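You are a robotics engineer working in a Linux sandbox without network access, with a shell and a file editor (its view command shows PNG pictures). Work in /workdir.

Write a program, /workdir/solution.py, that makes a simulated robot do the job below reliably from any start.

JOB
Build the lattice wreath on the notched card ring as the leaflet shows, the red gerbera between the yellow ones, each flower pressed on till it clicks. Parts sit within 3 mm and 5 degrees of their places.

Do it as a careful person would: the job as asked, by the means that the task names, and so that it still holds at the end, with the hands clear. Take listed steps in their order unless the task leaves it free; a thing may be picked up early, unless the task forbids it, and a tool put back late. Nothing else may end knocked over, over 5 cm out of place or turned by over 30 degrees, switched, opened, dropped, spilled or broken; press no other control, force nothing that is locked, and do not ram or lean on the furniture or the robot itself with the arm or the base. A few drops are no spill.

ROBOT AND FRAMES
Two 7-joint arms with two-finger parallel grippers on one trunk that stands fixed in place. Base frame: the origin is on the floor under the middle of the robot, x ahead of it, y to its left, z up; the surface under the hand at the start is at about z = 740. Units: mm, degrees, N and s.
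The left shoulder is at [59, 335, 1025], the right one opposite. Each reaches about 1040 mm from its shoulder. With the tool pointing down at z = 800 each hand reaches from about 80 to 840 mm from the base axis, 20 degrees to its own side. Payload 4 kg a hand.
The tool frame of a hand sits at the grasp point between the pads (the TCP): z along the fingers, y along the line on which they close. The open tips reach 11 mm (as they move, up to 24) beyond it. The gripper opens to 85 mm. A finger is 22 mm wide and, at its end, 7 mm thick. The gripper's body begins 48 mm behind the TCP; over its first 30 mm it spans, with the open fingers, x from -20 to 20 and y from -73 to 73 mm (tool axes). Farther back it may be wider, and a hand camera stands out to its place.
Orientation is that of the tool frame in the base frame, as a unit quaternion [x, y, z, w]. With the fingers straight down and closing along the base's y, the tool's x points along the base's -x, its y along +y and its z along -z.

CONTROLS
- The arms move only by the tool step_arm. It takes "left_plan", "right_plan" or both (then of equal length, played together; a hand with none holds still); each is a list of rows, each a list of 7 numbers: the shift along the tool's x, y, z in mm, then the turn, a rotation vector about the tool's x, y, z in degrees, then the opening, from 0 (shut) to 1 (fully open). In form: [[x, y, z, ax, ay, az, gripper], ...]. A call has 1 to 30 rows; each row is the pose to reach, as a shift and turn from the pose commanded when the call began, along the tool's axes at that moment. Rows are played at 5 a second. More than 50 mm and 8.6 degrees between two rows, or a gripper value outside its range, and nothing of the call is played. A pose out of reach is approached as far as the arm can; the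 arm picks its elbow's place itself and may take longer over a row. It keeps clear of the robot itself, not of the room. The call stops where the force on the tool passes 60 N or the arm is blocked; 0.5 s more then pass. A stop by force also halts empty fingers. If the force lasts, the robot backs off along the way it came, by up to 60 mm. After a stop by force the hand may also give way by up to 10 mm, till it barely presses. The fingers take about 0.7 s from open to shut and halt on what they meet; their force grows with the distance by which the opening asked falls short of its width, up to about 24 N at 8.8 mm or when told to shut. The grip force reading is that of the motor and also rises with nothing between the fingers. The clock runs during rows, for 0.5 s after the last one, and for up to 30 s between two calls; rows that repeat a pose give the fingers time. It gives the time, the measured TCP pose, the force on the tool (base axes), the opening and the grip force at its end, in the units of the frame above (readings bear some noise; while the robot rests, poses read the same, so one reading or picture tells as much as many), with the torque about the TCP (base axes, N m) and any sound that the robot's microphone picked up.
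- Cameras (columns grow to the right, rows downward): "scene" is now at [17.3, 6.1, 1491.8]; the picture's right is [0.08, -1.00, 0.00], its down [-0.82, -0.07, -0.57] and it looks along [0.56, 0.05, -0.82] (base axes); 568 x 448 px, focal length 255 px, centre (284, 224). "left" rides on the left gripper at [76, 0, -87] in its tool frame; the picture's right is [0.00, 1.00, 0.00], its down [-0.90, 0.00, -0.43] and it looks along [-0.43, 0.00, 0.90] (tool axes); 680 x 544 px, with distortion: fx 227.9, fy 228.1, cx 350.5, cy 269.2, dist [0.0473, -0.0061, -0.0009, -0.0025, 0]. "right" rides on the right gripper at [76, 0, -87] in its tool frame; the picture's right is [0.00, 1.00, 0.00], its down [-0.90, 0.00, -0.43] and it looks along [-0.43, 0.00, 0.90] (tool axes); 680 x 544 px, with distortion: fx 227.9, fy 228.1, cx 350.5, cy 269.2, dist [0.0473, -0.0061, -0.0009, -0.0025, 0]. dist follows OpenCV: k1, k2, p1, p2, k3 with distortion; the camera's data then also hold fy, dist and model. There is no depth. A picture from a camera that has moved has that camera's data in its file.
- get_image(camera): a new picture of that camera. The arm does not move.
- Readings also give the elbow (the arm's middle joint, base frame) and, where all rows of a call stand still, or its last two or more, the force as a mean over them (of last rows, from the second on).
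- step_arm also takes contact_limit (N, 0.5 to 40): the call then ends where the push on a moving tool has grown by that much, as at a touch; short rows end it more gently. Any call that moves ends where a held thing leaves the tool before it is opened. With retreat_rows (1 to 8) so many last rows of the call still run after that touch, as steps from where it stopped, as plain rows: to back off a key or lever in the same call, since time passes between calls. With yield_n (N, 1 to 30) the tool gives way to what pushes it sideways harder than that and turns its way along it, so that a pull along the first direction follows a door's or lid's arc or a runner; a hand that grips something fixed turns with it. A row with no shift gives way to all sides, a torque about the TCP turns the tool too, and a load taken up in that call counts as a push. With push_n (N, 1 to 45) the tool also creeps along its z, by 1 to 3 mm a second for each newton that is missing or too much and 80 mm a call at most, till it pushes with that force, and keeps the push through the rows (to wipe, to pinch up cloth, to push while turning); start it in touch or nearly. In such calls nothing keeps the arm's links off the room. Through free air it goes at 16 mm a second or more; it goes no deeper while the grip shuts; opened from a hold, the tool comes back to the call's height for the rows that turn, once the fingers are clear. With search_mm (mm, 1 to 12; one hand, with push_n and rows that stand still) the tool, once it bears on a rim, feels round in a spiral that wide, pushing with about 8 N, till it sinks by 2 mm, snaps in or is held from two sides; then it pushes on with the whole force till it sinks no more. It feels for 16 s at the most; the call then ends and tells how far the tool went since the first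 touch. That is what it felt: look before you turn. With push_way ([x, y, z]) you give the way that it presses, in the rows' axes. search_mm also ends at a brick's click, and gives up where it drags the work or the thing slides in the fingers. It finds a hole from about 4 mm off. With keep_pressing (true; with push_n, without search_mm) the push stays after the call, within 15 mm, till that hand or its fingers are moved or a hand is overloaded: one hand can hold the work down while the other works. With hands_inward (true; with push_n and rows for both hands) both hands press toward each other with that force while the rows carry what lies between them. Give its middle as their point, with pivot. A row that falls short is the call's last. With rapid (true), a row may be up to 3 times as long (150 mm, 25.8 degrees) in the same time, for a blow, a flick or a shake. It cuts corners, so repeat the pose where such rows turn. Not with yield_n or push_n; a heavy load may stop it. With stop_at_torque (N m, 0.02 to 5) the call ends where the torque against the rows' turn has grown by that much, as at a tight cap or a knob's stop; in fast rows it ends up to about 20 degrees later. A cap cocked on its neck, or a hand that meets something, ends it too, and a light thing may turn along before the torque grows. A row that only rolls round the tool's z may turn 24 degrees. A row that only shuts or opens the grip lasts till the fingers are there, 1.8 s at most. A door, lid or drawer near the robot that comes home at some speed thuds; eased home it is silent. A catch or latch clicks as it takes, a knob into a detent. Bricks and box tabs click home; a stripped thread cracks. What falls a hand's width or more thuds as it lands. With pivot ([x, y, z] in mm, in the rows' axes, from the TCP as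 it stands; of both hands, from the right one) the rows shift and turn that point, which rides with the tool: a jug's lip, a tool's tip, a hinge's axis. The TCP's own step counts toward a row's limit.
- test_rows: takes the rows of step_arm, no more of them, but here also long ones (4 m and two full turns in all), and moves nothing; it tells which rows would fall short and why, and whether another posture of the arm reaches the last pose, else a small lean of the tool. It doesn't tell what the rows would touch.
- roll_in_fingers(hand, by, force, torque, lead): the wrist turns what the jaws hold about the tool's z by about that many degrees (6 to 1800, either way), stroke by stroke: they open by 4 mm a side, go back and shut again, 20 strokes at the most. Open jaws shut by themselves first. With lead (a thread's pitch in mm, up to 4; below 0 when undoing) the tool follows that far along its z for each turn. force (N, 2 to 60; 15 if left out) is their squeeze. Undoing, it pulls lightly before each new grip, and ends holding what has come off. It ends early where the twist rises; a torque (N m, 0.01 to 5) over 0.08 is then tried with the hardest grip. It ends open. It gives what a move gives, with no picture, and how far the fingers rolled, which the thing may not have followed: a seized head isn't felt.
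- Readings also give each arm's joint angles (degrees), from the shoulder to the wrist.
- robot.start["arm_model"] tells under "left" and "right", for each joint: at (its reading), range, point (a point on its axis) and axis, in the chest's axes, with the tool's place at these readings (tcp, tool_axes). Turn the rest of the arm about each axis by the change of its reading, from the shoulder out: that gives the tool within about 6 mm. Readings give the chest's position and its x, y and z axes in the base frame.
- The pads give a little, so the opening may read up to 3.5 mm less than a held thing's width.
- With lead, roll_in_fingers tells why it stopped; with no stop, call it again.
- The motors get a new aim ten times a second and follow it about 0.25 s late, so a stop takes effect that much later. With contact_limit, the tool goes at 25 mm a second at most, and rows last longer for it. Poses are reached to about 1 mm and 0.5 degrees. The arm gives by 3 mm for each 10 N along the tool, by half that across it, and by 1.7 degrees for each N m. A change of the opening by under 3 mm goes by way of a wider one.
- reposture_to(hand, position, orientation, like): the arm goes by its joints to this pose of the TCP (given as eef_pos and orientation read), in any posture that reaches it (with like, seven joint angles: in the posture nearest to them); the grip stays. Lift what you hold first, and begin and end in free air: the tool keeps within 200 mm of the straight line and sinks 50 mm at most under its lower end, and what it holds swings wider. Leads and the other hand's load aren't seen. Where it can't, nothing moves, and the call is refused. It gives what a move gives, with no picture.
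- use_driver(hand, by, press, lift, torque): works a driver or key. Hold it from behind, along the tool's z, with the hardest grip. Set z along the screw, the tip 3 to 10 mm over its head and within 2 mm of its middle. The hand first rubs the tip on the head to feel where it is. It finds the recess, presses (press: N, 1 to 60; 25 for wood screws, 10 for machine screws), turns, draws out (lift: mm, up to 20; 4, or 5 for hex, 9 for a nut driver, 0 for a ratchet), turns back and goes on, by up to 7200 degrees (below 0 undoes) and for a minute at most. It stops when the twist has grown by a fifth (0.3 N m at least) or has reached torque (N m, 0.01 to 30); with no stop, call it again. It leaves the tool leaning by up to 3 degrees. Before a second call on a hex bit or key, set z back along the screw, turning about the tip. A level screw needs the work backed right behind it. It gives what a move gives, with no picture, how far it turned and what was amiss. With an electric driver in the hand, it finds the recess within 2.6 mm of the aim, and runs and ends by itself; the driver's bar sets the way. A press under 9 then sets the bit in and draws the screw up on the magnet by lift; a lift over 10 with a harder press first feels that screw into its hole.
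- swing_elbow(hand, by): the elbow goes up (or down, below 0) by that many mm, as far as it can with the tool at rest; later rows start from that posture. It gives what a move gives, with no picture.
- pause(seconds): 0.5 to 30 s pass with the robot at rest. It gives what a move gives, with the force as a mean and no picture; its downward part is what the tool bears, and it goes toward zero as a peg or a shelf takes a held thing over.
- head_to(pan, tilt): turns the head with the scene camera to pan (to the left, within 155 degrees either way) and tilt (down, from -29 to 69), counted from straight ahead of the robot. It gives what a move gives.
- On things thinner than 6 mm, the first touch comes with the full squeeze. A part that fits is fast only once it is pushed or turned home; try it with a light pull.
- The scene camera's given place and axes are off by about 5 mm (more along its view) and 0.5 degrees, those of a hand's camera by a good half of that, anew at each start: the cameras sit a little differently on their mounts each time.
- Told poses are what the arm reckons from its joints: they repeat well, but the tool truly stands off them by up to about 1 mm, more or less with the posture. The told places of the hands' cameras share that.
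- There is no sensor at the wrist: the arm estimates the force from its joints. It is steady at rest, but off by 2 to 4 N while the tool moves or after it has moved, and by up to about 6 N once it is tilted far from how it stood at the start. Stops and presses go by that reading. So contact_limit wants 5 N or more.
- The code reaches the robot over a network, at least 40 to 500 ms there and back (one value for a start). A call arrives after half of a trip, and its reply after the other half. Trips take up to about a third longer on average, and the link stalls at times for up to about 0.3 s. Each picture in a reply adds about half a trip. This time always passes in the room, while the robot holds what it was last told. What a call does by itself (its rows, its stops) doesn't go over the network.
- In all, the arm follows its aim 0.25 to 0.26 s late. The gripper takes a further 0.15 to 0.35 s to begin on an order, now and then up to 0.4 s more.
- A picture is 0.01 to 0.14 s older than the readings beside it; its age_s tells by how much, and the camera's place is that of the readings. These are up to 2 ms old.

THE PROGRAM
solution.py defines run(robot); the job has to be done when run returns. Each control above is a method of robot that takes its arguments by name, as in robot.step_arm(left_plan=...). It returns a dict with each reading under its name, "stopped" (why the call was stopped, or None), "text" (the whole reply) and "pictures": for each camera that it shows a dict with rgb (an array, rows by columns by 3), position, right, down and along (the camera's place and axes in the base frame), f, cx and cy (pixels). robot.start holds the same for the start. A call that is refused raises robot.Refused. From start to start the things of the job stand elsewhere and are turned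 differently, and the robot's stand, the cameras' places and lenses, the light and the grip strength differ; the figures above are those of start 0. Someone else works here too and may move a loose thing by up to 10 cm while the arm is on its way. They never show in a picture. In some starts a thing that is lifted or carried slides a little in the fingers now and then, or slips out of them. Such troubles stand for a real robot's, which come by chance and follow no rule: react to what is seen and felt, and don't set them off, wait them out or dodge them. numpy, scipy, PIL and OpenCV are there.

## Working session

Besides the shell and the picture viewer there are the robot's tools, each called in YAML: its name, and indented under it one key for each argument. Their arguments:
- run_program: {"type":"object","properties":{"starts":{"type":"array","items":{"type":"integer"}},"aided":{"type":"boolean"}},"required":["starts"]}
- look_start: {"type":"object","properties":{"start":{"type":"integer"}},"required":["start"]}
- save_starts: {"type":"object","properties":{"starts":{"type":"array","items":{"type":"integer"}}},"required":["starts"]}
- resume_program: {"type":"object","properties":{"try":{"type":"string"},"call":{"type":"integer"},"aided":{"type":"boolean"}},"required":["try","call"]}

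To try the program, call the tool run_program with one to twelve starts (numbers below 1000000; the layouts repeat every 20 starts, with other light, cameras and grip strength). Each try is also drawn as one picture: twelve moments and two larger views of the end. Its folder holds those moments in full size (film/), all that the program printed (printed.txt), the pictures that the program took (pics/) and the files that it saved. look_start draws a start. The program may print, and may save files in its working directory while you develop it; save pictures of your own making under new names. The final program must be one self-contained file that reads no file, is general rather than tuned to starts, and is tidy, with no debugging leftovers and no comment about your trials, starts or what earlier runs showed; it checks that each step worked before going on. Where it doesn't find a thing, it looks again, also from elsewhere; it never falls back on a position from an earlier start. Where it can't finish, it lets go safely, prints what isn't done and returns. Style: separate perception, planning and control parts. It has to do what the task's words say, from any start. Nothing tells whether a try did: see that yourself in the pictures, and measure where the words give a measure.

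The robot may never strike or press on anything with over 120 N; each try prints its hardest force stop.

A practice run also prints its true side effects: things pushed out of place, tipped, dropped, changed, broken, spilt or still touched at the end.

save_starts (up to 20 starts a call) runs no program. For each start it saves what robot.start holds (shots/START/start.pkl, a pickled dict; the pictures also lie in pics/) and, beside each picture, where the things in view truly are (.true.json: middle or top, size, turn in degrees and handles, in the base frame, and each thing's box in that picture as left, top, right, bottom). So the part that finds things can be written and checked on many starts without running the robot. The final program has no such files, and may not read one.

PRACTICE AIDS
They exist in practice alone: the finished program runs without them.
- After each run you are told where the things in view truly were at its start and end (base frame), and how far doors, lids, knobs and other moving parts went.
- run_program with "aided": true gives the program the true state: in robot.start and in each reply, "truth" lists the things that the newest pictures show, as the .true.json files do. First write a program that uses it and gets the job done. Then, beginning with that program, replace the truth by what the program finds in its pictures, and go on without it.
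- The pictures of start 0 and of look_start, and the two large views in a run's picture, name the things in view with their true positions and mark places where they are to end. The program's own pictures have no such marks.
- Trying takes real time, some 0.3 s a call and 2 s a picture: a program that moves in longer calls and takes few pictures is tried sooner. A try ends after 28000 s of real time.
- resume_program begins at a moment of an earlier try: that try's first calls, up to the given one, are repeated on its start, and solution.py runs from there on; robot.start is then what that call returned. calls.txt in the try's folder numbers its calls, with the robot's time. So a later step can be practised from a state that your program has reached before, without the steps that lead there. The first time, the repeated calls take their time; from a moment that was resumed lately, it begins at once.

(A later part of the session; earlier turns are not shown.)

View /workdir/tmp/o.png

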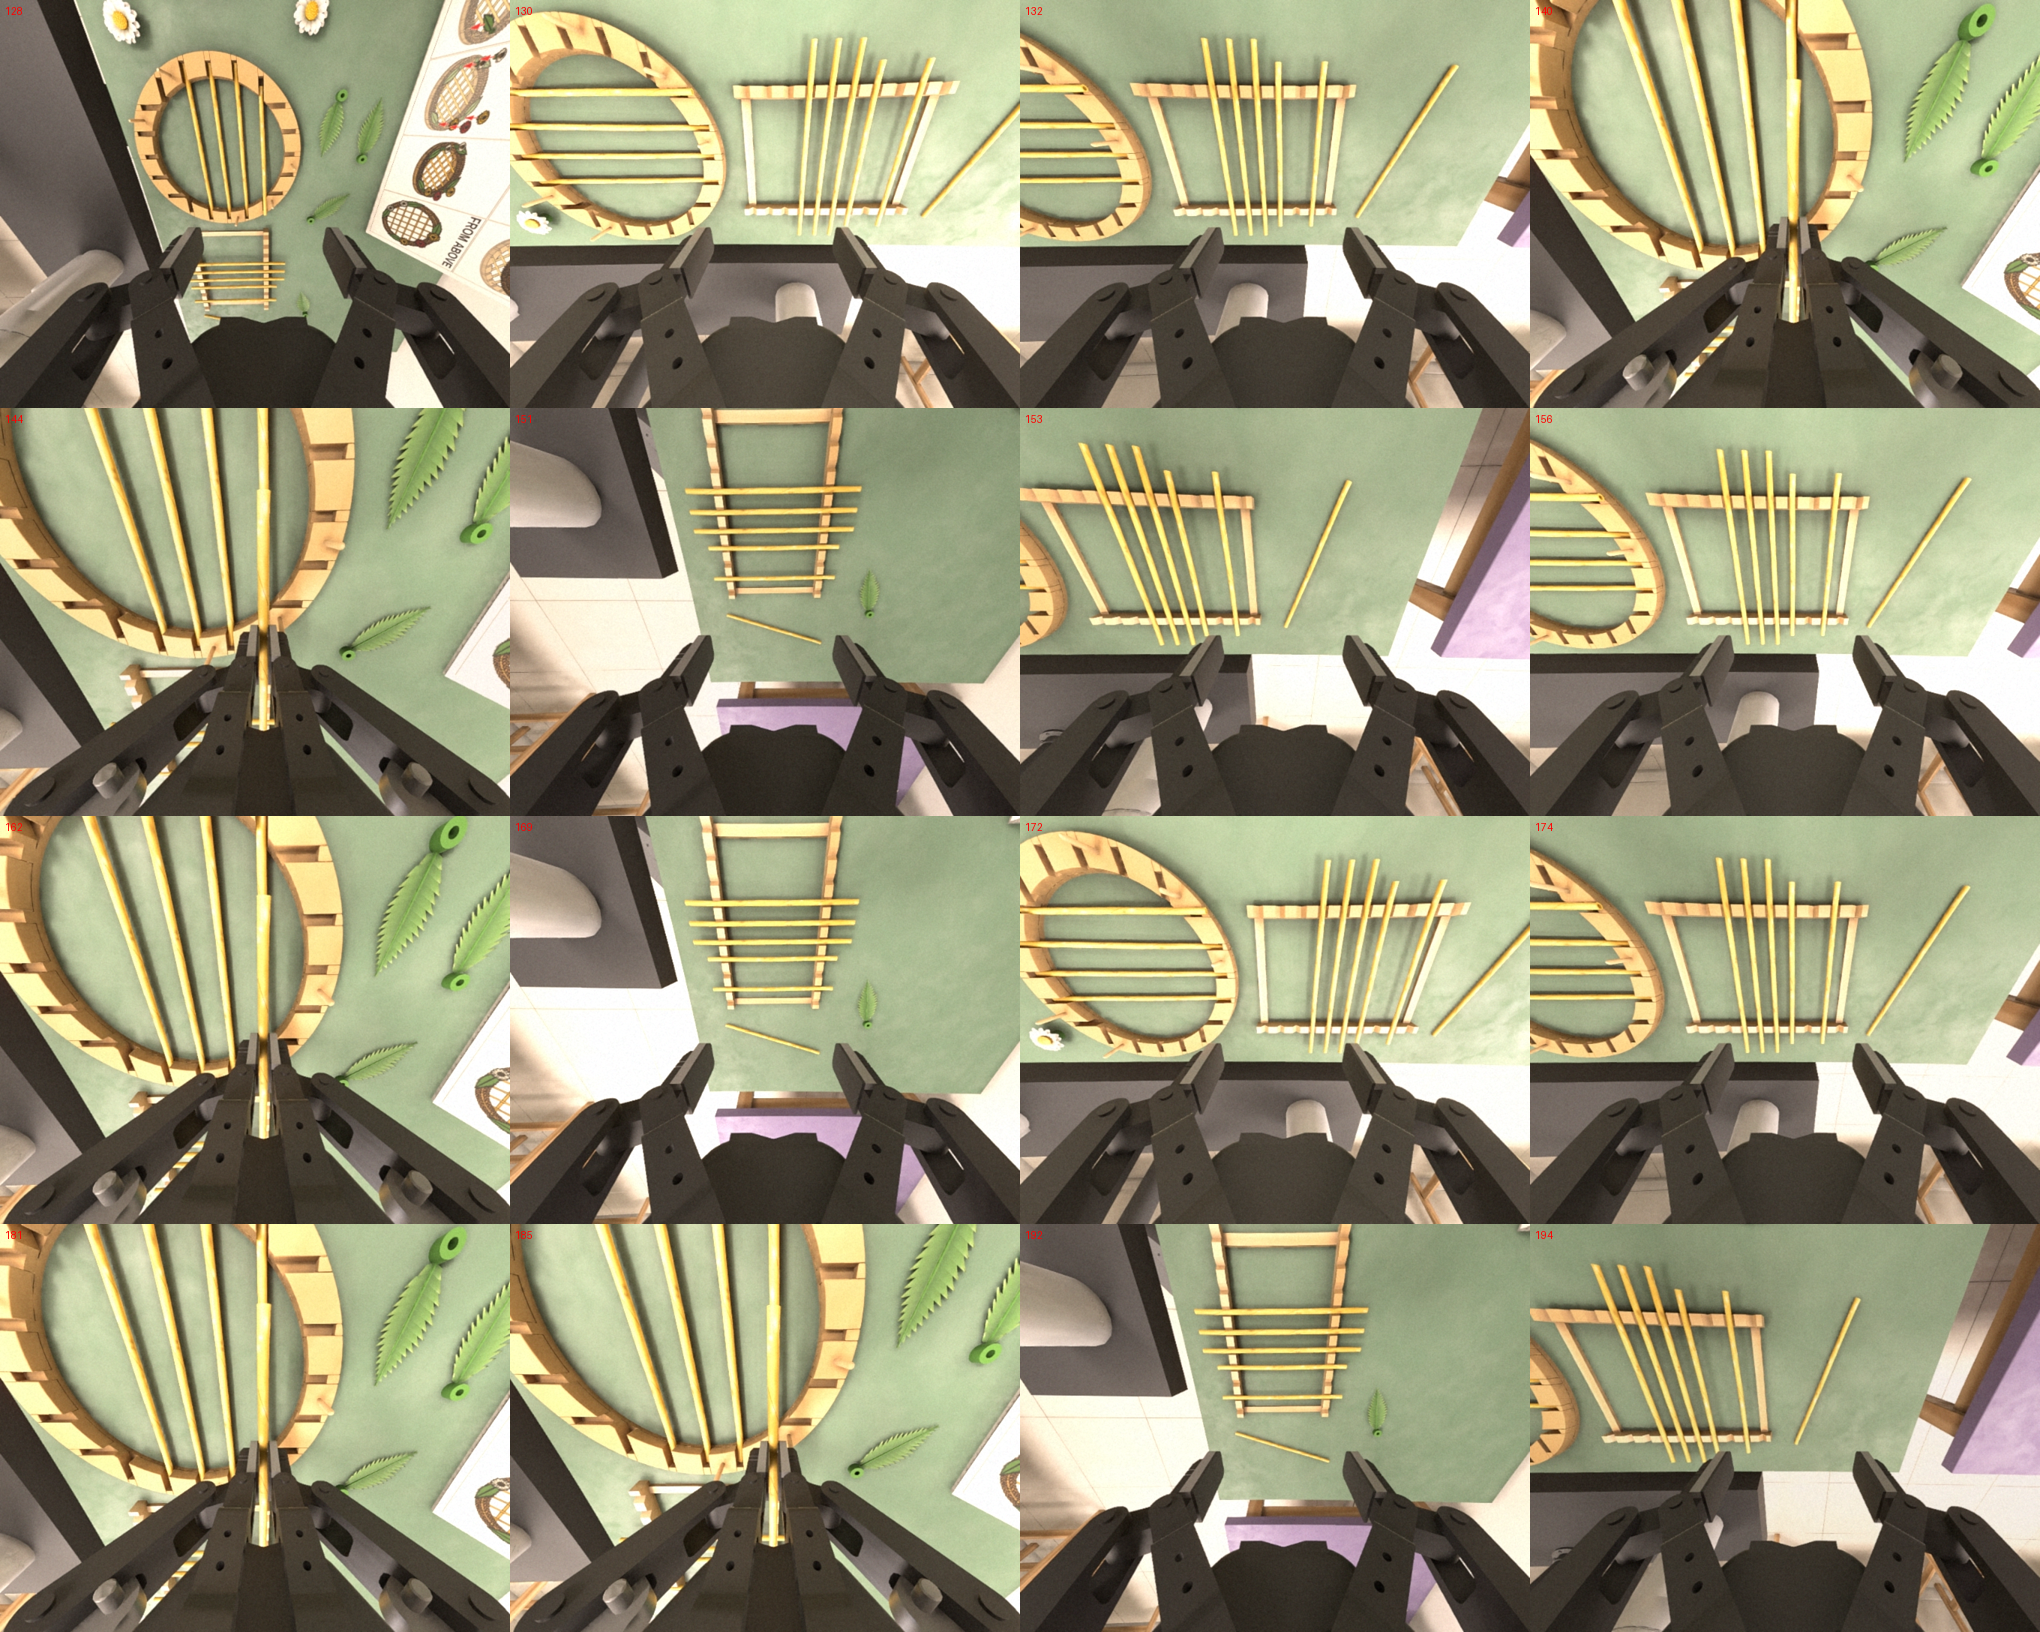

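```bash
cd /workdir; cat tmp/pc.py; cat src/a_model.py
```

```text
import json, cv2, numpy as np
def pic(f):
    d={k:(np.array(v) if isinstance(v,list) else v) for k,v in json.load(open(f[:-4]+'.json')).items()}
    d['rgb']=cv2.imread(f)[...,::-1].copy(); return d
"""Builds the lattice wreath: two layers of sticks, the plait, four ferns, five flowers.

The file has five parts: the model of the kit and the robot, perception, planning,
control, and the job that ties them together. Units are mm, degrees and newtons.
"""
from dataclasses import dataclass, replace
from functools import cached_property
from itertools import chain, product

import cv2
import numpy as np
from scipy import ndimage
from scipy.optimize import least_squares, minimize
from scipy.spatial.transform import Rotation

# ======================================================================================
# Model: the kit, the robot and a little geometry
# ======================================================================================

TABLE = 740.0                       # each arm's heights are shifted so that this holds
TABLE_TINT = np.array([-0.11, 0.0, -0.2])       # logarithms of its red, green, blue over green

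RING_OUTER, RING_INNER, RING_HEIGHT = 144.0, 116.0, 20.0
NOTCH_PITCH, NOTCH_WIDTH, NOTCH_PLAY = 38.0, 8.3, 1.5
STICK_LENGTH = {"short": 226.0, "long": 264.0}
STICK_RADIUS = 3.5
LAYER_HEIGHT = (8.5, 15.5)          # of the sticks' axes, in the deep and shallow notches

PEG_CIRCLE, PEG_HEIGHT = 130.0, 53.0
PEG_ANGLES = (-8.5, -45.0, -81.5, 116.5, 153.5)
PLAIT_WIDTH, PLAIT_HEIGHT, EYELET_HEIGHT = 33.0, 14.0, 15.0
COLLAR_RADIUS, HOLE_RADIUS, COLLAR_HEIGHT = 8.0, 3.4, 9.0
LEAF_STATIONS = (8, 15, 25, 35, 45, 55, 65, 75, 85, 95, 101)    # from the collar's middle
LEAF_HALF_WIDTHS = (1.5, 7, 13, 16, 17, 16.5, 14, 10, 6, 2, 0)
LEAF_WIDTH, LEAF_HEIGHT = 36.0, 3.0
LEAF_MIDDLE = np.array([46.0, 0.0, 2.0])
FLOWER_RADIUS = {"yellow": 27.5, "red": 27.5, "white": 22.0}
HUB_RADIUS, HUB_HEIGHT, PETAL_HEIGHT, FLOWER_HEIGHT = 9.0, 11.0, 19.2, 24.0
FLOWER_SEAT = 43.0
LEAFLET_WIDTH, LEAFLET_HEIGHT, LEAFLET_LEAN = 420.0, 250.0, 35.0

# What the leaflet shows, by peg: the fern's turn from the outward direction, the flower.
FERN_TURNS = {0: 100.3, 2: -100.3, 3: -100.3, 4: 100.3}
FLOWER_COLOURS = {0: "yellow", 1: "red", 2: "yellow", 3: "white", 4: "white"}

SIDE = {"left": 1.0, "right": -1.0}
SHOULDER = np.array([59.0, 335.0, 1025.0])
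UPPER_ARM, FOREARM = 421.0, 314.5
ARM_FOLDED = 285.0                  # how near to the shoulder the wrist gets
ARM_SPAN = 722.0                    # and how far from it
WRIST_TO_TCP, FULL_OPENING = 310.0, 85.0
TOOL_DOWN = np.diag([-1.0, 1.0, -1.0])
CAMERA_PLACE = np.array([76.2, 0.0, -86.8])
CAMERA_AXES = np.array([[0, 1, 0], [-0.90278, 0, -0.4301], [-0.4301, 0, 0.90278]]).T
UP = np.array([0.0, 0.0, 1.0])


def unit(vector):
    return vector / (np.linalg.norm(vector, axis=-1, keepdims=True) + 1e-12)


def heading(angle):
    """The level unit vector(s) at this angle from the x axis."""
    angle = np.radians(angle)
    return np.stack([np.cos(angle), np.sin(angle), np.zeros_like(angle)], axis=-1)


def angle_of(vector):
    return float(np.degrees(np.arctan2(vector[1], vector[0])))


def wrap(angle, period=360.0):
    return (angle + period / 2) % period - period / 2


def turn(vector):
    return Rotation.from_rotvec(np.array(vector, float), degrees=True).as_matrix()


def turn_vector(matrix):
    return Rotation.from_matrix(matrix).as_rotvec(degrees=True)


def swing(a, b):
    """The shortest turn, as a vector, that takes the direction a to b."""
    axis = np.cross(a, b)
    return unit(axis) * np.degrees(np.arctan2(np.linalg.norm(axis), a @ b))


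def at_height(point, height):
    """The point above or below this one that lies so high over the table."""
    return np.array([point[0], point[1], TABLE + height])


def level_distance(a, b):
    return np.linalg.norm((np.asarray(a) - b)[..., :2], axis=-1)


def segment_distance(points, a, b):
    """Distance of points from the segment a-b, seen from above."""
    span, offset = (b - a)[:2], (points - a)[..., :2]
    share = np.clip(offset @ span / (span @ span + 1e-9), 0, 1)
    return np.linalg.norm(offset - share[..., None] * span, axis=-1)


def tip_reach(opening):
    """How far the finger tips stand beyond the TCP at this opening."""
    return np.sqrt(57.15 ** 2 - (opening / 2 - 5.5) ** 2) - 32.9


@dataclass
class Frame:
    """A rigid placement: its origin and its axes, as columns."""
    origin: np.ndarray
    axes: np.ndarray

    @staticmethod
    def level(origin, yaw):
        return Frame(np.array(origin, float), turn(UP * yaw))

    def __call__(self, points):
        return np.asarray(points, float) @ self.axes.T + self.origin

    def __matmul__(self, other):
        return Frame(self(other.origin), self.axes @ other.axes)

    def inverse(self):
        return Frame(-self.origin @ self.axes, self.axes.T)

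    def moved(self, shift, rotation=(0, 0, 0)):
        """Shifted, and turned about its own origin, along the outer axes."""
        return Frame(self.origin + shift, turn(rotation) @ self.axes)

    def turned_about(self, pivot, rotation):
        return Frame(pivot + turn(rotation) @ (self.origin - pivot), turn(rotation) @ self.axes)

    @property
    def yaw(self):
        return angle_of(self.axes[:, 0])

    @property
    def tilt(self):
        return float(np.degrees(np.arccos(np.clip(self.axes[2, 2], -1, 1))))


@dataclass(eq=False)
class Part:
    """A piece of the kit and where it is.

    A stick's frame is at its middle, x along it. A fern's is under its collar, x towards
    the leaf's tip. A flower's is under its hub, and the plait's under its middle.
    """
    kind: str                       # short, long, stick (either), fern, plait, or a colour
    frame: Frame
    length: float = 0.0             # of a stick, as far as it was seen
    doubtful: bool = False          # it may be something else, or not lie quite like this

    @property
    def place(self):
        return self.frame.origin

    @property
    def family(self):
        return family_of(self.kind)

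    @property
    def ends(self):
        if self.kind == "fern":
            return self.frame([[0, 0, 0], [LEAF_STATIONS[-1], 0, 0]])
        return self.frame([[-self.length / 2, 0, 0], [self.length / 2, 0, 0]])

    @property
    def middle(self):
        return self.ends.mean(axis=0)

    @property
    def outline(self):
        """Points on the edges of a stick, fern or flower."""
        circle = heading(np.arange(0, 360, 15.0))
        if self.family == "stick":
            return np.linspace(*self.ends, 60) + UP * STICK_RADIUS
        if self.family == "flower":
            rim = circle * FLOWER_RADIUS[self.kind]
            points = [circle * HUB_RADIUS, rim + UP * HUB_HEIGHT, rim + UP * FLOWER_HEIGHT]
        else:
            collar = circle * COLLAR_RADIUS
            edge = np.c_[LEAF_STATIONS, LEAF_HALF_WIDTHS, np.full(len(LEAF_STATIONS), LEAF_HEIGHT)]
            points = [collar, collar + UP * COLLAR_HEIGHT, edge, edge * [1, -1, 1]]
        return self.frame(np.vstack(points))

    def is_at(self, other):
        """Whether the two are sightings of the same thing."""
        if self.family != other.family:
            return False
        if self.family != "stick":
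            return level_distance(self.middle, other.middle) < 28
        apart = min(segment_distance(self.place, *other.ends),
                    segment_distance(other.place, *self.ends))
        return apart < 12 and abs(wrap(self.frame.yaw - other.frame.yaw, 180)) < 8


def family_of(kind):
    return "stick" if kind in STICK_LENGTH else "flower" if kind in FLOWER_RADIUS else kind


@dataclass(frozen=True)
class Slot:
    """A pair of notches. Layer 0 runs along the ring's y, layer 1 along its x."""
    layer: int
    index: int

    @property
    def kind(self):
        return "short" if abs(self.index) == 2 else "long"

    @property
    def frame(self):
        yaw = 90.0 * (1 - self.layer)
        across = heading(yaw + 90) * NOTCH_PITCH * self.index
        return Frame.level(across + UP * LAYER_HEIGHT[self.layer], yaw)

    @property
    def free_span(self):
        """Half of the length over which the stick is clear of the ring."""
        return float(np.sqrt(RING_INNER ** 2 - (NOTCH_PITCH * self.index) ** 2))


SLOTS = [Slot(layer, index) for layer in (0, 1) for index in (0, -1, 1, -2, 2)]
PEGS = heading(np.array(PEG_ANGLES)) * PEG_CIRCLE


def fern_seat(peg):
    return Frame.level(PEGS[peg] + UP * (RING_HEIGHT + PLAIT_HEIGHT),
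                       PEG_ANGLES[peg] + FERN_TURNS[peg])


def flower_seat(peg):
    """Turned so that the hand's camera is over the lattice."""
    return Frame.level(PEGS[peg] + UP * FLOWER_SEAT, PEG_ANGLES[peg] + 180)


def stick_between(a, b, whole):
    along = unit(b - a)
    across = unit(np.cross(UP, along))
    length = float(np.linalg.norm(b - a))
    kind = next((name for name, full in STICK_LENGTH.items()
                 if abs(full - length) < 13 and (whole or name == "long")), "stick")
    axes = np.column_stack([along, across, np.cross(along, across)])
    return Part(kind, Frame((a + b) / 2, axes), length)
```

```bash
cd /workdir; cat src/c_ring.py
```

```text
# ======================================================================================
# Perception: the leaflet, the ring, the lattice in it, and the hand cameras' seats
# ======================================================================================

@dataclass
class Edges:
    """Model points, each with a line in the picture on which it was found."""
    points: np.ndarray
    pixels: np.ndarray
    normals: np.ndarray
    glare: np.ndarray               # one where a bright face may look too large
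    expected: int

    def __add__(self, other):
        arrays = ("points", "pixels", "normals", "glare")
        return Edges(*(np.concatenate([getattr(self, a), getattr(other, a)]) for a in arrays),
                     self.expected + other.expected)

    def those(self, chosen):
        return Edges(self.points[chosen], self.pixels[chosen], self.normals[chosen],
                     self.glare[chosen], self.expected)

    def misses(self, view, frame, spread, camera=None):
        offsets = view.project(frame(self.points), camera) - self.pixels
        return (offsets * self.normals).sum(axis=1) + spread * self.glare


def find_hoops(view):
    """The middles of the ring-sized hoops in view, the clearest first."""
    grid = view.footprint(RING_HEIGHT - 4, 0.33)
    warm, bare, clear = view.sample(grid.points, view.warm, view.bare, view.clear)
    solid = ramp(warm, 0.04, 0.11)

    def share(image, inner, outer):
        kernel = band(inner, outer, grid.scale)
        return correlate(image, kernel) / np.maximum(correlate(clear, kernel), 0.4)

    score = (share(solid, RING_INNER + 3, RING_OUTER - 3) - 1
             + 0.5 * share(bare, 75, RING_INNER - 8)
             + 0.5 * share(bare, RING_OUTER + 5, RING_OUTER + 20))
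    return [at_height(grid.points[cell], 0) for cell in grid.peaks(score, 0.42, 100)]


def spot_ring(view):
    """About where the bare ring is, or None. Unlike the plait, it is smooth."""
    circles = heading(np.arange(0, 360.0)) * np.arange(123, 138.0, 2)[:, None, None]
    for middle in find_hoops(view):
        bright, seen = view.sample(at_height(middle, RING_HEIGHT - 4) + circles,
                                   view.bright, view.clear)
        grain = np.abs(np.log((bright + 8) / (np.roll(bright, 2, axis=1) + 8)))
        if np.percentile(grain[seen > 0.5], 40) < 0.028:
            return Frame.level(middle, 0)
    return None


def spot_leaflet(view):
    """The middle of the leaflet's lower edge, x pointing behind it, or None."""
    grid = view.footprint(0, 0.2)
    bare = view.sample(grid.points, view.bare)
    x, y = np.mgrid[-55:56, -55:56] / grid.scale

    def best_at(yaw):
        c, s, _ = heading(yaw)
        behind, beside = x * c + y * s, np.abs(y * c - x * s) - LEAFLET_WIDTH / 2
        table = [(np.abs(behind + 15) < 15) & (beside < 0),
                 (np.abs(behind - 15) < 15) & (np.abs(beside - 20) < 20)]
        paper = [(np.abs(behind - 25) < 25) & (beside < 0) & (beside > -w) for w in (40, np.inf)]
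        kernel = sum(a / a.sum() - b / b.sum() for a, b in zip(table, paper)) / 2
        point, score = grid.peak(correlate(bare, kernel))
        return Frame.level(point, yaw), score

    leaflet, score = max(map(best_at, np.arange(-30, 31, 2.0)), key=lambda found: found[1])
    return leaflet if score > 0.6 else None


def ring_outline(filled):
    """Points on the edges of the ring's top face, with normals that lead off the face."""
    points, normals = [], []
    outward = heading(np.arange(1, 360, 2.0))
    for radius, sign in ((RING_OUTER, 1), (RING_INNER, -1)):
        to_notch = np.abs(np.abs(outward[:, :2, None]) * radius - NOTCH_PITCH * np.arange(3))
        whole = to_notch.min(axis=(1, 2)) > 6.5
        points += list(outward[whole] * radius)
        normals += list(outward[whole] * sign)
    for slot in SLOTS:
        if slot in filled:
            continue
        frame, end = slot.frame, STICK_LENGTH[slot.kind] / 2 + NOTCH_PLAY
        for way in (-1, 1):
            for side in (-1, 1):
                for along in np.arange(slot.free_span + 6, end - 2, 2.5):
                    points.append(frame([way * along, side * NOTCH_WIDTH / 2, 0]))
                    normals.append(-side * frame.axes[:, 1])
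                points.append(frame([way * end, side, 0]))
                normals.append(-way * frame.axes[:, 0])
    return np.array(points) * [1, 1, 0] + UP * RING_HEIGHT, np.array(normals)


def picture_normals(view, points, normals):
    """Pixels of points on level lines, and the lines' normals in the picture."""
    pixels = view.project(points)
    along = unit(view.project(points + np.cross(normals, UP)) - pixels)
    across = view.project(points + normals) - pixels
    return pixels, unit(across - along * (across * along).sum(axis=1, keepdims=True))


def match_outline(view, ring, filled, reach):
    """Looks for the top face's edges within so many pixels of where they should be."""
    points, normals = ring_outline(filled)
    pixels, across = picture_normals(view, ring(points), normals @ ring.axes.T)
    steps = np.arange(-reach - 1, reach + 1.01, 0.5)
    lines = pixels[:, None] + across[:, None] * steps[:, None]
    values = view.read(view.bright, lines)
    seen = view.read(view.clear, lines).min(axis=1) > 0.99
    index, drop = row_peaks(values[:, :-3] - values[:, 3:])
    pixels = pixels + across * (steps[0] + 0.5 * (index + 1.5))[:, None]
    found = seen & (drop > 6)
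    return Edges(points[found], pixels[found], across[found], np.ones(found.sum()), seen.sum())


def stick_middles(view, points, along, reach):
    """Looks sideways from each point for a stick: its middle, if found, and if in sight."""
    across = unit(np.cross(along, points - view.camera.origin))
    steps = np.arange(-reach - 5.5, reach + 5.51, 0.5)
    straw, clear = view.sample(points[:, None] + across[:, None] * steps[:, None],
                               view.straw, view.clear)
    rise = straw[:, 6:] - straw[:, :-6]
    up, down = np.maximum(rise[:, :-14], 0), np.maximum(-rise[:, 14:], 0)
    index, contrast = row_peaks(2 * up * down / (up + down + 1e-6))
    middles = points + across * (steps[0] + 0.5 * (index + 10))[:, None]
    seen = clear.min(axis=1) > 0.99
    return middles, seen & (contrast > max(0.15, 0.55 * np.percentile(contrast * seen, 94))), seen


def match_lattice(view, ring, filled, reach):
    """Looks for the laid sticks within so many mm of where they should be."""
    rows = [(slot.frame, np.arange(8 - slot.free_span, slot.free_span - 8, 5)) for slot in filled]
    points = np.concatenate([f.origin + np.outer(x, f.axes[:, 0]) for f, x in rows])
    along = np.concatenate([np.tile(f.axes[:, 0], (len(x), 1)) for f, x in rows]) @ ring.axes.T
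    middles, found, seen = stick_middles(view, ring(points), along, reach)
    pixels, across = picture_normals(view, middles, np.cross(UP, along))
    return Edges(points[found], pixels[found], across[found], np.zeros(found.sum()), seen.sum())


def fit_ring(view, ring, filled=(), slack=1.0):
    """Refines the ring's frame on its edges and its sticks; None if they aren't there.

    A full lattice is enough by itself, and the plait hides the edges from then on.
    Slack is how far, in mm, the camera's own place may be off.
    """
    change = np.zeros(7)
    stiffness = np.array([0.01, 0.01, 3 / slack, 20 / slack, 20 / slack, 0.05, 3])
    for reach in (6, 3, 2):
        frame = ring.moved(change[:3], change[3:6])
        edges = match_lattice(view, frame, filled, reach) if filled else None
        if len(filled) < len(SLOTS):
            outline = match_outline(view, frame, filled, reach)
            edges = edges + outline if edges else outline
        if len(edges.points) < 40:
            return None

        def misses(x):
            return edges.misses(view, ring.moved(x[:3], x[3:6]), x[6])

        change = least_squares(lambda x: np.r_[misses(x), x * stiffness], change,
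                               loss="soft_l1", f_scale=0.3, max_nfev=25).x
    agreeing = np.abs(misses(change)) < 0.8
    if agreeing.sum() < max(35, 0.42 * edges.expected):
        return None
    return ring.moved(change[:3], change[3:6]), edges.those(agreeing)


def best_ring_yaw(view, middle, near, filled):
    """The turn, within 45 degrees of near, at which the notches or the sticks show."""
    def evidence(yaw):
        ring, total = Frame.level(middle, yaw), 0.0
        for slot in filled or SLOTS:
            if filled:
                along, lift, image = np.arange(-80.0, 81, 8), 0.0, view.straw
            else:
                along = np.outer([-1, 1], slot.free_span + np.arange(4, 16, 2)).ravel()
                lift, image = RING_HEIGHT - LAYER_HEIGHT[slot.layer], -view.bright
            local = [[[x, y, lift] for x in along] for y in (-10, 0, 10)]
            values, clear = view.sample((ring @ slot.frame)(local), image, view.clear)
            total += ((values[1] - values[::2].max(axis=0)) * clear.min(axis=0)).sum()
        return total
    return max(near + np.arange(-45, 45, 1.5), key=evidence)


def lattice_phase(view, guess):
    """The frame nearest to the guess whose cells are those of the full lattice in view."""
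    grid = Grid(guess.moved(UP * np.mean(LAYER_HEIGHT)), 120, 120, 0.5)
    straw = ramp(view.sample(grid.points, view.straw), 0, 1)
    ridges = straw - blur(straw, 5)

    def wave(yaw):
        cells = (grid.points - guess.origin) @ heading(yaw) / NOTCH_PITCH
        return (ridges * np.exp(2j * np.pi * cells)).sum()

    yaw = max(guess.yaw + np.arange(-45.0, 45), key=lambda a: abs(wave(a) * wave(a + 90)))
    shift = sum(heading(a) * np.angle(wave(a)) for a in (yaw, yaw + 90)) * NOTCH_PITCH / (2 * np.pi)
    return Frame.level(guess.origin + shift, yaw)


def step_to_lattice(view, ring):
    """The lattice repeats: steps the frame by whole cells till its sticks match best."""
    def match(frame):
        edges = match_lattice(view, frame, SLOTS, 3)
        return len(edges.points) - 0.4 * edges.expected + 9 * (frame is ring)

    for _ in range(4):
        steps = [ring @ Frame.level(NOTCH_PITCH * way.round(), 0)
                 for way in heading(np.arange(0, 360, 45.0))]
        best = max([ring] + steps, key=match)
        if best is ring:
            break
        ring = best
    return ring


def locate_ring(view, guess, filled=(), slack=1.0, search=False):
    """The ring's frame and edges in this view, looked for afresh if it has moved."""
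    fit = None if search else fit_ring(view, guess, filled, slack)
    if len(filled) == len(SLOTS):
        frame = fit[0] if fit else lattice_phase(view, guess)
        stepped = step_to_lattice(view, frame)
        return fit if fit and stepped is frame else fit_ring(view, stepped, filled)
    if fit and level_distance(fit[0].origin, guess.origin) < 3:
        return fit
    for middle in find_hoops(view):
        if level_distance(middle, guess.origin) < 150:
            yaw = best_ring_yaw(view, middle, guess.yaw, filled)
            return fit_ring(view, Frame.level(middle, yaw), filled, slack) or fit
    return fit


def turn_to_pegs(views, ring):
    """The notches repeat every quarter turn; the pegs tell which quarter is meant."""
    def evidence(frame):
        total = 0.0
        for view in views:
            for foot in frame(PEGS):
                shaft = foot + np.outer(np.arange(PEG_HEIGHT - 12, PEG_HEIGHT, 2), UP)
                across = unit(np.cross(UP, foot - view.camera.origin))
                lines = shaft + across * np.array([-5, 0, 5])[:, None, None]
                warm, clear = view.sample(lines, view.warm, view.clear)
                total += (np.maximum(warm[1] - warm[::2].max(axis=0), 0) * clear.min(axis=0)).sum()
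        return total
    return max((Frame.level(ring.origin, ring.yaw + 90 * k) for k in range(4)), key=evidence)


def sight_ring(view, guess):
    """The empty ring's frame and edges, for a camera whose seat isn't known yet, or None."""
    for ahead in (0, -6, 6, -12, 12):
        view.camera = view.mounted(np.array([0, 0, ahead, 0, 0, 0.0]))
        fit = locate_ring(view, guess, slack=30, search=True)
        if fit and len(fit[1].points) > 0.8 * fit[1].expected:
            return fit
    return None


def solve_mount(views, fits):
    """The camera's seat and the ring's frame on which these fits agree, or None."""
    fits = [(view, *fit) for view, fit in zip(views, fits) if fit]
    if len(fits) < 3:
        return None
    first = Frame.level(at_height(fits[0][1].origin, 0), fits[0][1].yaw)
    arm_stiffness = np.array([1.2, 1.2, 1.2, 6, 6, 6, 1])

    def ring_of(x):
        return first.moved([x[6], x[7], 0], UP * x[8])

    def residuals(x):
        own = x[9:].reshape(-1, 7)
        parts = [x[:6] * [0.15, 0.15, 0.15, 1.5, 1.5, 1.5], (own * arm_stiffness).ravel()]
        for (view, _, edges), error in zip(fits, own):
            camera = view.mounted(x[:6]).moved(error[:3], error[3:6])
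            misses = edges.misses(view, ring_of(x), error[6], camera)
            parts.append(misses / (1 + (misses / 0.4) ** 2) ** 0.25)
        return np.concatenate(parts)

    x = least_squares(residuals, np.zeros(9 + 7 * len(fits)), method="lm", ftol=1e-5).x
    if np.abs(x[9:].reshape(-1, 7)[:, :3]).max() > 2.0:
        return None
    return x[:6], ring_of(x)


def calibrate_mount(views, guess):
    """How a hand's camera sits, from views of the empty ring: (mount, ring) or None."""
    rough = solve_mount(views, [sight_ring(view, guess) for view in views])
    if not rough:
        return None
    for view in views:
        view.camera = view.mounted(rough[0])
    return solve_mount(views, [fit_ring(view, rough[1], slack=3) for view in views])


def stick_is_seated(view, ring, slot):
    """Seen from the side, a stick that rides on a notch's rim is off its line."""
    frame = ring @ slot.frame
    along = np.arange(10 - slot.free_span, slot.free_span - 10, 3)
    points = frame.origin + np.outer(along, frame.axes[:, 0])
    middles, found, seen = stick_middles(view, points, frame.axes[:, 0], 4)
    if found.sum() < max(12, 0.4 * seen.sum()):
        return False
    across = unit(np.cross(frame.axes[:, 0], frame.origin - view.camera.origin))
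    line, _ = robust_line(along[found], (middles - points)[found] @ across)
    half = STICK_LENGTH[slot.kind] / 2
    return bool(np.abs(np.polyval(line, [-half, half])).max() < 2.0)


def robust_line(x, y, tolerance=0.8):
    """The straight line that most of the points lie on, and which of them do."""
    i, j = np.triu_indices(len(x), max(1, len(x) // 4))
    slope = (y[j] - y[i]) / (x[j] - x[i])
    misses = np.abs(y - y[i, None] - slope[:, None] * (x - x[i, None]))
    on_line = misses[np.minimum(misses, tolerance).sum(axis=1).argmin()] < tolerance
    return np.polyfit(x[on_line], y[on_line], 1), on_line
```

```bash
cd /workdir; cat src/f_control.py; cat src/dev.py
```

```text
# ======================================================================================
# Control: one arm with its gripper and camera
# ======================================================================================

class Setback(Exception):
    """A step didn't work; it is worth another look and another try."""


class Dropped(Setback):
    def __init__(self, place):
        super().__init__("it slipped out of the fingers")
        self.place = place


class RingLost(Setback):
    """The ring isn't where it was."""


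class Unfinished(Exception):
    """The job can't go on."""


class Arm:
    READING_NOISE = np.diag([0.45] * 3 + [0.25] * 3) ** 2
    TOUCH_FORCE = 7.0

    def __init__(self, robot, hand):
        self.robot, self.hand, self.reply = robot, hand, robot.start
        self.mount, self.height_error = np.zeros(6), 0.0
        self.cast = colour_cast(robot.start["pictures"][hand])
        self.opening = FULL_OPENING
        self.held = None            # the part in the fingers, its frame in the tool's axes
        self.grasp = None
        self.heard = ""
        self.fell_short = False
        self._restart_aim()

    @property
    def measured(self):
        place = np.array(self.reply[f"{self.hand}_eef_pos"]) - UP * self.height_error
        return Frame(place, Rotation.from_quat(self.reply[f"{self.hand}_orientation"]).as_matrix())

    @property
    def width(self):
        return float(np.clip(self.reply[f"{self.hand}_gripper_width"], 0, FULL_OPENING))

    @property
    def joints(self):
        return self.reply[f"{self.hand}_joint angles"]

    @property
    def yaw(self):
        return yaw_and_lean(self.aim)[0]

    @property
    def twist_excess(self):
        """By how much the last joint is turned farther than the tool's pose suggests."""
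        return 180 - self.joints[6] - twist(self.hand, self.aim)

    @property
    def droop(self):
        """By how much an end of the held part hangs lower than a level part would."""
        if not self.held:
            return 0.0
        lowest = self.aim(self.held.ends)[:, 2].min()
        return max(0.0, self.aim.origin[2] - tip_reach(0) - 8 - lowest)

    @property
    def clicked(self):
        return "snap" in self.heard or "click" in self.heard

    def _restart_aim(self):
        self.aim, self._doubt = self.measured, self.READING_NOISE.copy()

    def _advance_aim(self, pose, settled):
        """Rows count from the commanded pose, which isn't told: a filter keeps track of it."""
        carry = np.eye(6)
        carry[:3, 3:] = np.cross(np.eye(3), np.radians(pose.origin - self.aim.origin)).T
        self._doubt = carry @ self._doubt @ carry.T + 0.01 * self.READING_NOISE
        self.aim = pose
        if not settled:
            return
        error = np.r_[self.measured.origin - pose.origin,
                      turn_vector(self.measured.axes @ pose.axes.T)]
        if np.abs(error).max() < 2.5:
            gain = self._doubt @ np.linalg.inv(self._doubt + self.READING_NOISE)
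            self.aim = pose.moved(*np.split(gain @ error, 2))
            self._doubt = self._doubt - gain @ self._doubt
        else:
            self._restart_aim()

    def _play(self, poses, free=True, **options):
        """Plays poses as rows. Gives why the arm stopped early, or None."""
        while poses:
            turns = [np.linalg.norm(turn_vector(self.aim.axes.T @ p.axes)) for p in poses[:30]]
            count = next((k for k, angle in enumerate(turns) if angle > 165), len(turns))
            batch, poses = poses[:count], poses[count:]
            steps = [self.aim.inverse() @ pose for pose in batch]
            rows = [[*map(float, step.origin), *map(float, turn_vector(step.axes)),
                     self.opening / FULL_OPENING] for step in steps]
            self.reply = self.robot.step_arm(**{f"{self.hand}_plan": rows}, **options)
            self.heard += str(self.reply.get("heard") or "")
            if self.reply["stopped"] or "out of reach" in self.reply["text"]:
                self._restart_aim()
                return self.reply["stopped"] or "out of reach"
            self._advance_aim(batch[-1], free and not poses)
        return None

    def _path(self, waypoints, step):
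        def numbers(pose):
            return np.r_[pose.origin, unwound_yaw(self.hand, pose), yaw_and_lean(pose)[1]]

        poses, a = [], numbers(self.aim)
        a[3] += 360 * SIDE[self.hand] * round(self.twist_excess / 360)
        for b in map(numbers, waypoints):
            if abs(b[3] - a[3]) > 350:
                b[3] = a[3] + wrap(b[3] - a[3])
            count = max(1, np.linalg.norm(b[:3] - a[:3]) / step,
                        (abs(b[3] - a[3]) + np.linalg.norm(b[4:] - a[4:])) / 7.8)
            poses += [tool_pose(v[:3], v[3], v[4:])
                      for v in np.linspace(a, b, int(np.ceil(count)) + 1)[1:]]
            a = b
        return poses

    def move(self, *waypoints, step=45.0):
        """Straight moves through free air."""
        poses = self._path(waypoints, step)
        stopped = self._play(poses + poses[-1:])
        if stopped == "out of reach":
            self.raise_elbow()
            poses = self._path(waypoints[-2:], step)
            stopped = self._play(poses + poses[-1:])
        self.fell_short = self.fell_short or stopped == "out of reach"
        self.check_hold()
        if stopped:
            raise Setback(stopped)

    def raise_elbow(self):
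        """With the elbow at its highest, the wrist has its whole range."""
        self.reply = self.robot.swing_elbow(hand=self.hand, by=150)
        self._doubt = self._doubt + self.READING_NOISE
        self._advance_aim(self.aim, True)

    def restore_posture(self):
        """Goes to rest in the usual posture, if the arm has fallen short of a pose or has its
        shoulder or wrist turned over."""
        swivel, _, upper_roll, _, lower_roll, wrist_bend, _ = self.joints
        if not (self.fell_short or max(abs(swivel), abs(upper_roll)) > 120
                or abs(lower_roll) > 150 or wrist_bend < 0):
            return
        rest = rest_pose(self.hand)
        self._play(self._path([self.raised(self.aim, SURVEY_HEIGHT), rest], 35.0))
        self.raise_elbow()
        self.reply = self.robot.reposture_to(
            hand=self.hand, position=(rest.origin + UP * self.height_error).tolist(),
            orientation=Rotation.from_matrix(rest.axes).as_quat().tolist(),
            like=rest_posture(self.hand))
        self.fell_short = False
        self._restart_aim()
        self.check_hold()

    def raised(self, pose, height):
        lifted = pose.moved(UP * max(0, TABLE + height - pose.origin[2]))
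        return within_reach(self.hand, lifted, lifted.origin)

    def travel(self, pose, opening=None, height=TRAVEL_HEIGHT):
        """Up, across and down to a pose; an empty hand takes this opening on the way."""
        if opening is not None:
            self.opening = opening
        height += self.droop
        low = [end for end in (self.aim, pose) if end.origin[2] < TABLE + height - 3]
        self.move(*(self.raised(end, height) for end in low), pose,
                  step=35.0 if self.held else 45.0)
        if not self.held and abs(wrap(self.twist_excess)) > 25:
            self.raise_elbow()

    def feel(self, pose, force=TOUCH_FORCE):
        """Goes slowly to a pose, or till it meets something. Gives how far short it ended."""
        self._play(self._path([pose], 4.5), free=False, contact_limit=force)
        self.check_hold()
        return float(self.measured.origin[2] - pose.origin[2])

    def set_fingers(self, opening):
        self.opening = opening
        self._play([self.aim], free=False)

    def look(self):
        picture = self.robot.get_image(camera=self.hand)["pictures"][self.hand]
        return View(picture, self.cast, self.mount, self.height_error, self.width)

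    def touch_table(self, place):
        """Feels for the table with shut fingers, and counts heights from there."""
        contact = tool_pose(at_height(place, tip_reach(0)), self.yaw)
        self.travel(contact.moved(UP * 25), opening=0.0)
        self.feel(contact.moved(-UP * 25))
        if not self.reply["stopped"]:
            raise Setback("the table isn't where it should be")
        error = self.measured.origin[2] - contact.origin[2]
        self.height_error += error
        self.aim = self.aim.moved(-UP * error)

    def grip(self, part, grasp):
        """Comes down on a part, grips it and checks that it is between the fingers."""
        hold = grasp.hold
        self.opening, self.heard = hold.opening, ""
        self.move(self.raised(grasp.pose, grasp.pose.origin[2] - TABLE + 70),
                  grasp.pose.moved(UP * 32), step=35.0)
        growth = tip_reach(hold.width) - tip_reach(hold.opening)    # of the fingers as they close
        if self.feel(grasp.pose) > max(3.5, hold.spare - grasp.raised - growth):
            raise Setback("something is in the way of the fingers")
        if self.reply["stopped"] and growth > 1.5:
            self.move(self.aim.moved(UP * (growth + 1)))
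        self.set_fingers(0.0)
        width = self.width
        if abs(width - hold.width) > hold.play or width < 2:
            self.set_fingers(hold.opening)
            raise Setback(f"the fingers closed to {width:.0f} mm, not {hold.width:.0f}")
        self.held, self.grasp = Part(part.kind, held_frame(self.measured, part)), grasp

    def nudge_between(self, pose, width):
        """Comes down open and narrows the fingers to this width, to centre a thing."""
        self.travel(pose.moved(UP * 25), FULL_OPENING)
        self.feel(pose)
        self.set_fingers(width)
        self.set_fingers(width + 14)
        self.move(drawn_clear(self.aim), step=18.0)

    def draw_out(self):
        """Draws a fern that slopes up along its leaf: its lower end may be under a stick."""
        along = (self.aim @ self.held.frame).axes[:, 0]
        if abs(along[2]) > 0.2:
            self.move(self.aim.moved(along * np.sign(along[2]) * 14), step=5.0)

    def lift(self):
        self.move(self.aim.moved(UP * 25), step=12.0)

    def carrying_to(self, frame):
        """The tool's pose that has the held part at this frame."""
        return frame @ self.held.frame.inverse()

    def easiest_seat(self, seats):
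        """The index of the seat that is easiest to take the held part to."""
        return easiest(self.hand, map(self.carrying_to, seats), self.aim)

    def check_hold(self):
        if self.held and self.width < 0.5 * self.grasp.hold.width and not self.clicked:
            self.held, self.opening = None, self.grasp.hold.opening
            raise Dropped(self.aim.origin)

    def put_down(self, pose, opening=None):
        self.travel(pose.moved(UP * 30))
        self.feel(pose.moved(UP * 0.5))
        self.release(opening)

    def put_back(self):
        """Takes what the hand holds, if anything, to where it was picked up."""
        if self.held:
            self.put_down(self.grasp.pose)

    def release(self, opening=None):
        self.held = None
        self.set_fingers(opening or self.grasp.hold.opening)
        self.move(drawn_clear(self.aim), step=18.0)




# ---------------- development only ----------------
import pickle as _pk, traceback as _tb, sys as _sys
np.set_printoptions(suppress=True, precision=2, linewidth=200)
_run = run
_LOG = []
_G = {}
def _cast(r):
    if not globals().get('_CAST'): return
    for c, p in (r.get('pictures') or {}).items():
        if c not in _G:
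            w, t, e = _rng.choice([-0.2, 0.16, 0.16]), _rng.choice([-0.05, 0, 0.05]), _rng.choice([-0.2, -0.05])
            _G[c] = np.exp(np.array([w - t / 2, 0, -0.65 * w - t]) + e); print('  CAST', c, w, t, e)
        p['rgb'] = np.clip(p['rgb'] * _G[c], 0, 255).astype(np.uint8)
class _Spy:
    def __init__(s, r): _cast(r.start); s.r = r; s.start = r.start; s.Refused = r.Refused; s.n = 0; s.truth = r.start.get('truth'); s.t = 0
    def __getattr__(s, k):
        def f(**kw):
            r = getattr(s.r, k)(**kw); _cast(r); s.n += 1; s.truth = r.get('truth'); s.t = r.get('clock', s.t)
            if r.get('stopped') or r.get('heard'): print(f'  #{s.n}', k, r.get('stopped'), r.get('heard'), [(r.get(h + '_eef_pos'), r.get(h + '_gripper_width')) for h in SIDE if h + '_plan' in kw])
            if k == 'swing_elbow': print(f'  #{s.n} swing', kw, r[kw['hand'] + '_joint angles'], round(twist(kw['hand'], _J.arms[kw['hand']].aim)))
            if k == 'reposture_to': print(f'  #{s.n} REPOSTURE', kw['like'], r[kw['hand'] + '_joint angles'], r[kw['hand'] + '_eef_pos'])
            odd = {a: b for a, b in r.items() if a not in s.start and 'stopped' not in a and 'allow' not in a and 'mean' not in a and a not in ('taken', 'heard')}
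            if odd and k != 'swing_elbow': print(f'  #{s.n} ODD', odd)
            return r
        return f
def _true(kind, p):
    T = [t for t in (_S.truth or []) if kind in t['name']]
    if not T: return ''
    t = min(T, key=lambda t: np.linalg.norm(np.array(t['centre']) - p))
    return f"true-est {np.array(t['centre']) - p} yaw {t['yaw']} tilt {t['tilt']}"
def _mid(k, f): return f({'stick': [0, 0, 0], 'fern': [46.5, 0, 4.5], 'plait': [0, 0, 7], 'short': [0, 0, 0], 'long': [0, 0, 0]}.get(k, [0, 0, 11]))
def _hook(c, name, after=None, before=None):
    o = getattr(c, name)
    def f(*a, **k):
        if before: before(*a)
        r = o(*a, **k)
        if after: after(r, *a)
        return r
    setattr(c, name, f)
def _look(v, arm):
    st = [f.name for f in _tb.extract_stack() if f.name not in ('f', '_look', 'run', 'build', 'attempt')][-3:]
    fr = lambda f: (f.origin, f.axes)
    _LOG.append(dict(n=_S.n, hand=arm.hand, told=v.told.origin + UP * arm.height_error, aim=fr(arm.aim), meas=fr(arm.measured), mount=arm.mount, he=arm.height_error, w=arm.width, where=st, truth=_S.truth,
                     ring=_J.ring and fr(_J.ring), filled=len(_J.filled), held=arm.held and (arm.held.kind, fr(arm.held.frame)), guess=getattr(_J, '_g', None)))
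def _insp0(j, arm, g, *a): j._g = (g.kind, (g.frame.origin, g.frame.axes), g.length)
def _insp(r, j, arm, g, *a):
    p = r[0]; print(f'  #{_S.n} seen {arm.hand} {p.kind} {p.place} yaw {p.frame.yaw:.1f} tilt {p.frame.tilt:.1f} L {p.length:.1f}', _true(p.kind, _mid(p.kind, p.frame)))
def _held(tag, arm):
    if arm.held:
        f = arm.measured @ arm.held.frame; k = arm.held.kind
        print(f'  #{_S.n} {tag} {k} in hand {arm.held.frame.origin} w {arm.width} off aim {arm.measured.origin - arm.aim.origin} yaw {f.yaw:.1f} tilt {f.tilt:.1f} tw {twist(arm.hand, arm.aim):.0f} q7 {arm.reply[arm.hand + "_joint angles"][6]}', _true(k, _mid(k, f)))
def _init(r, j, robot):
    global _J; _J = j
_hook(Arm, 'look', _look); _hook(Job, 'inspect', _insp, _insp0); _hook(Job, '__init__', _init)
_hook(Arm, 'lift', lambda r, arm, *a: _held('picked', arm)); _hook(Arm, 'feel', before=lambda arm, *a: _held('lower', arm)); _hook(Arm, 'release', before=lambda arm, *a: _held('release', arm))
_hook(Job, 'set_up', lambda r, j, h: print(f'  #{_S.n} mount', h, j.arms[h].mount, 'he %.2f' % j.arms[h].height_error))
_hook(Job, 'attempt', lambda r, j, what, *a: j.ring and print(f'#{_S.n} t={_S.t} done {what}; ring {j.ring.origin[:2]} {j.ring.yaw:.2f}', _true('ring', j.ring(UP * 26))))
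_hook(Job, 'inspect_plait', lambda r, j, g: print(f'  #{_S.n} plait', r[1].origin, 'yaw %.1f tilt %.1f' % (r[1].yaw, r[1].tilt), _true('plait', r[1](UP * 7)), 'off seat %.1f' % np.linalg.norm(r[1](PEGS) - j.ring(PEGS + UP * 20), axis=1).max()))
_fp = fit_plait
def fit_plait(s, p, pv, st):
    r = _fp(s, p, pv, st)
    if st[0] == 0.1: print(f'  #{_S.n} align n {len(s)} off {level_distance(r[0](PEGS), PEGS)} tilt {r[0].tilt:.2f} miss {r[1].max():.2f}')
    return r
_att = Job.attempt
def _attempt(j, what, *a):
    if _WREATH and 'flower' in what and 'flower' not in _WREATH: return
    try: _att(j, what, *a)
    except Unfinished as e:
        if _WREATH or 'fern' not in what and 'flower' not in what: raise
        print('Trouble: GAVE UP', what)
Job.attempt = _attempt
_DROP = globals().get('_DROP', {}); _rng = np.random.default_rng()
_travel = Arm.travel; _WREATH = globals().get('_WREATH', {}); _DONE = {}
def _dtravel(arm, pose, *a, **k):
    n = None
    if arm.held and level_distance(arm.aim.origin, pose.origin) > 60:
        h = k.get('height', TRAVEL_HEIGHT)
        P = arm._path([arm.raised(p, h) for p in (arm.aim, pose)] + [pose], 35.0)
        if _rng.random() < _DROP.get(arm.held.family, 0): n = _rng.integers(1, len(P))
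        key = len(_J.ferns), len(_J.flowers)
        if _WREATH.get(arm.held.family, 0) > _DONE.get(key, 0) and _tb.extract_stack()[-2].name == 'push_onto_peg':
            near = [i for i, p in enumerate(P) if i and level_distance(p.origin, _J.ring.origin) < 160 and level_distance(p.origin, pose.origin) > 25]
            if near: n = _rng.choice(near); _DONE[key] = _DONE.get(key, 0) + 1
    if n is not None:
        if n > 15: arm._play(P[:n - 6] + [P[n - 7]]); P = P[n - 6:]; n = 6
        P = P[:n + 2]; st = [arm.aim.inverse() @ p for p in P]
        arm.reply = _S.step_arm(**{arm.hand + '_plan': [[*map(float, s.origin), *map(float, turn_vector(s.axes)), 0.0 if i < n else min(1, (arm.grasp.hold.width + 14) / 85)] for i, s in enumerate(st)]})
        print(f'  #{_S.n} FORCED DROP of {arm.held.kind} at {P[-1].origin}')
        arm._restart_aim(); arm._play([arm.aim], free=False); arm.held = None
        raise Dropped(arm.aim.origin)
    return _travel(arm, pose, *a, **k)
Arm.travel = _dtravel
_pop = Job.push_onto_peg
def _tpop(j, arm, seat, *a):
    if arm.held.kind == 'fern' and _rng.random() < globals().get('_TURN', 0):
        e = _rng.uniform(-20, 20); print(f'  #{_S.n} FORCED TURN {e:.0f}'); seat = seat @ Frame.level([0, 0, 0], e)
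    return _pop(j, arm, seat, *a)
Job.push_onto_peg = _tpop
_hook(Arm, 'grip', before=lambda arm, p, g: print(f'  #{_S.n} grasp cost {g.cost:.0f} hold {g.hold.cost:.0f} tips {g.pose([0, 0, tip_reach(g.hold.width)])} lean {yaw_and_lean(g.pose)[1]} yaw {g.hold.yaw:.0f}', 'MAKESHIFT' * bool(g.hold.makeshift)))
_hook(Arm, 'put_down', before=lambda arm, p, *a: print(f'  #{_S.n} PUT DOWN {arm.held.kind} at {p.origin} lean {yaw_and_lean(p)[1]}'))
_hook(Arm, 'nudge_between', before=lambda arm, *a: print(f'  #{_S.n} NUDGE'))
_fl = fit_leaf
def fit_leaf(v, f, free):
    r = _fl(v, f, free)
    if _tb.extract_stack()[-2].name == 'sight_seated_fern': print(f'  #{_S.n} leaf off {wrap(r[0].yaw - f.yaw):.1f} match {r[1]:.2f} seat yaw {f.yaw:.1f}', _true('fern', _mid('fern', f)))
    return r
def run(robot):
    global _S
    _S = _Spy(robot)
    try: _run(_S)
    except Exception: print(_tb.format_exc())
    _pk.dump(_LOG, open('log.pkl', 'wb'))
    print(' ' * 3000)
```

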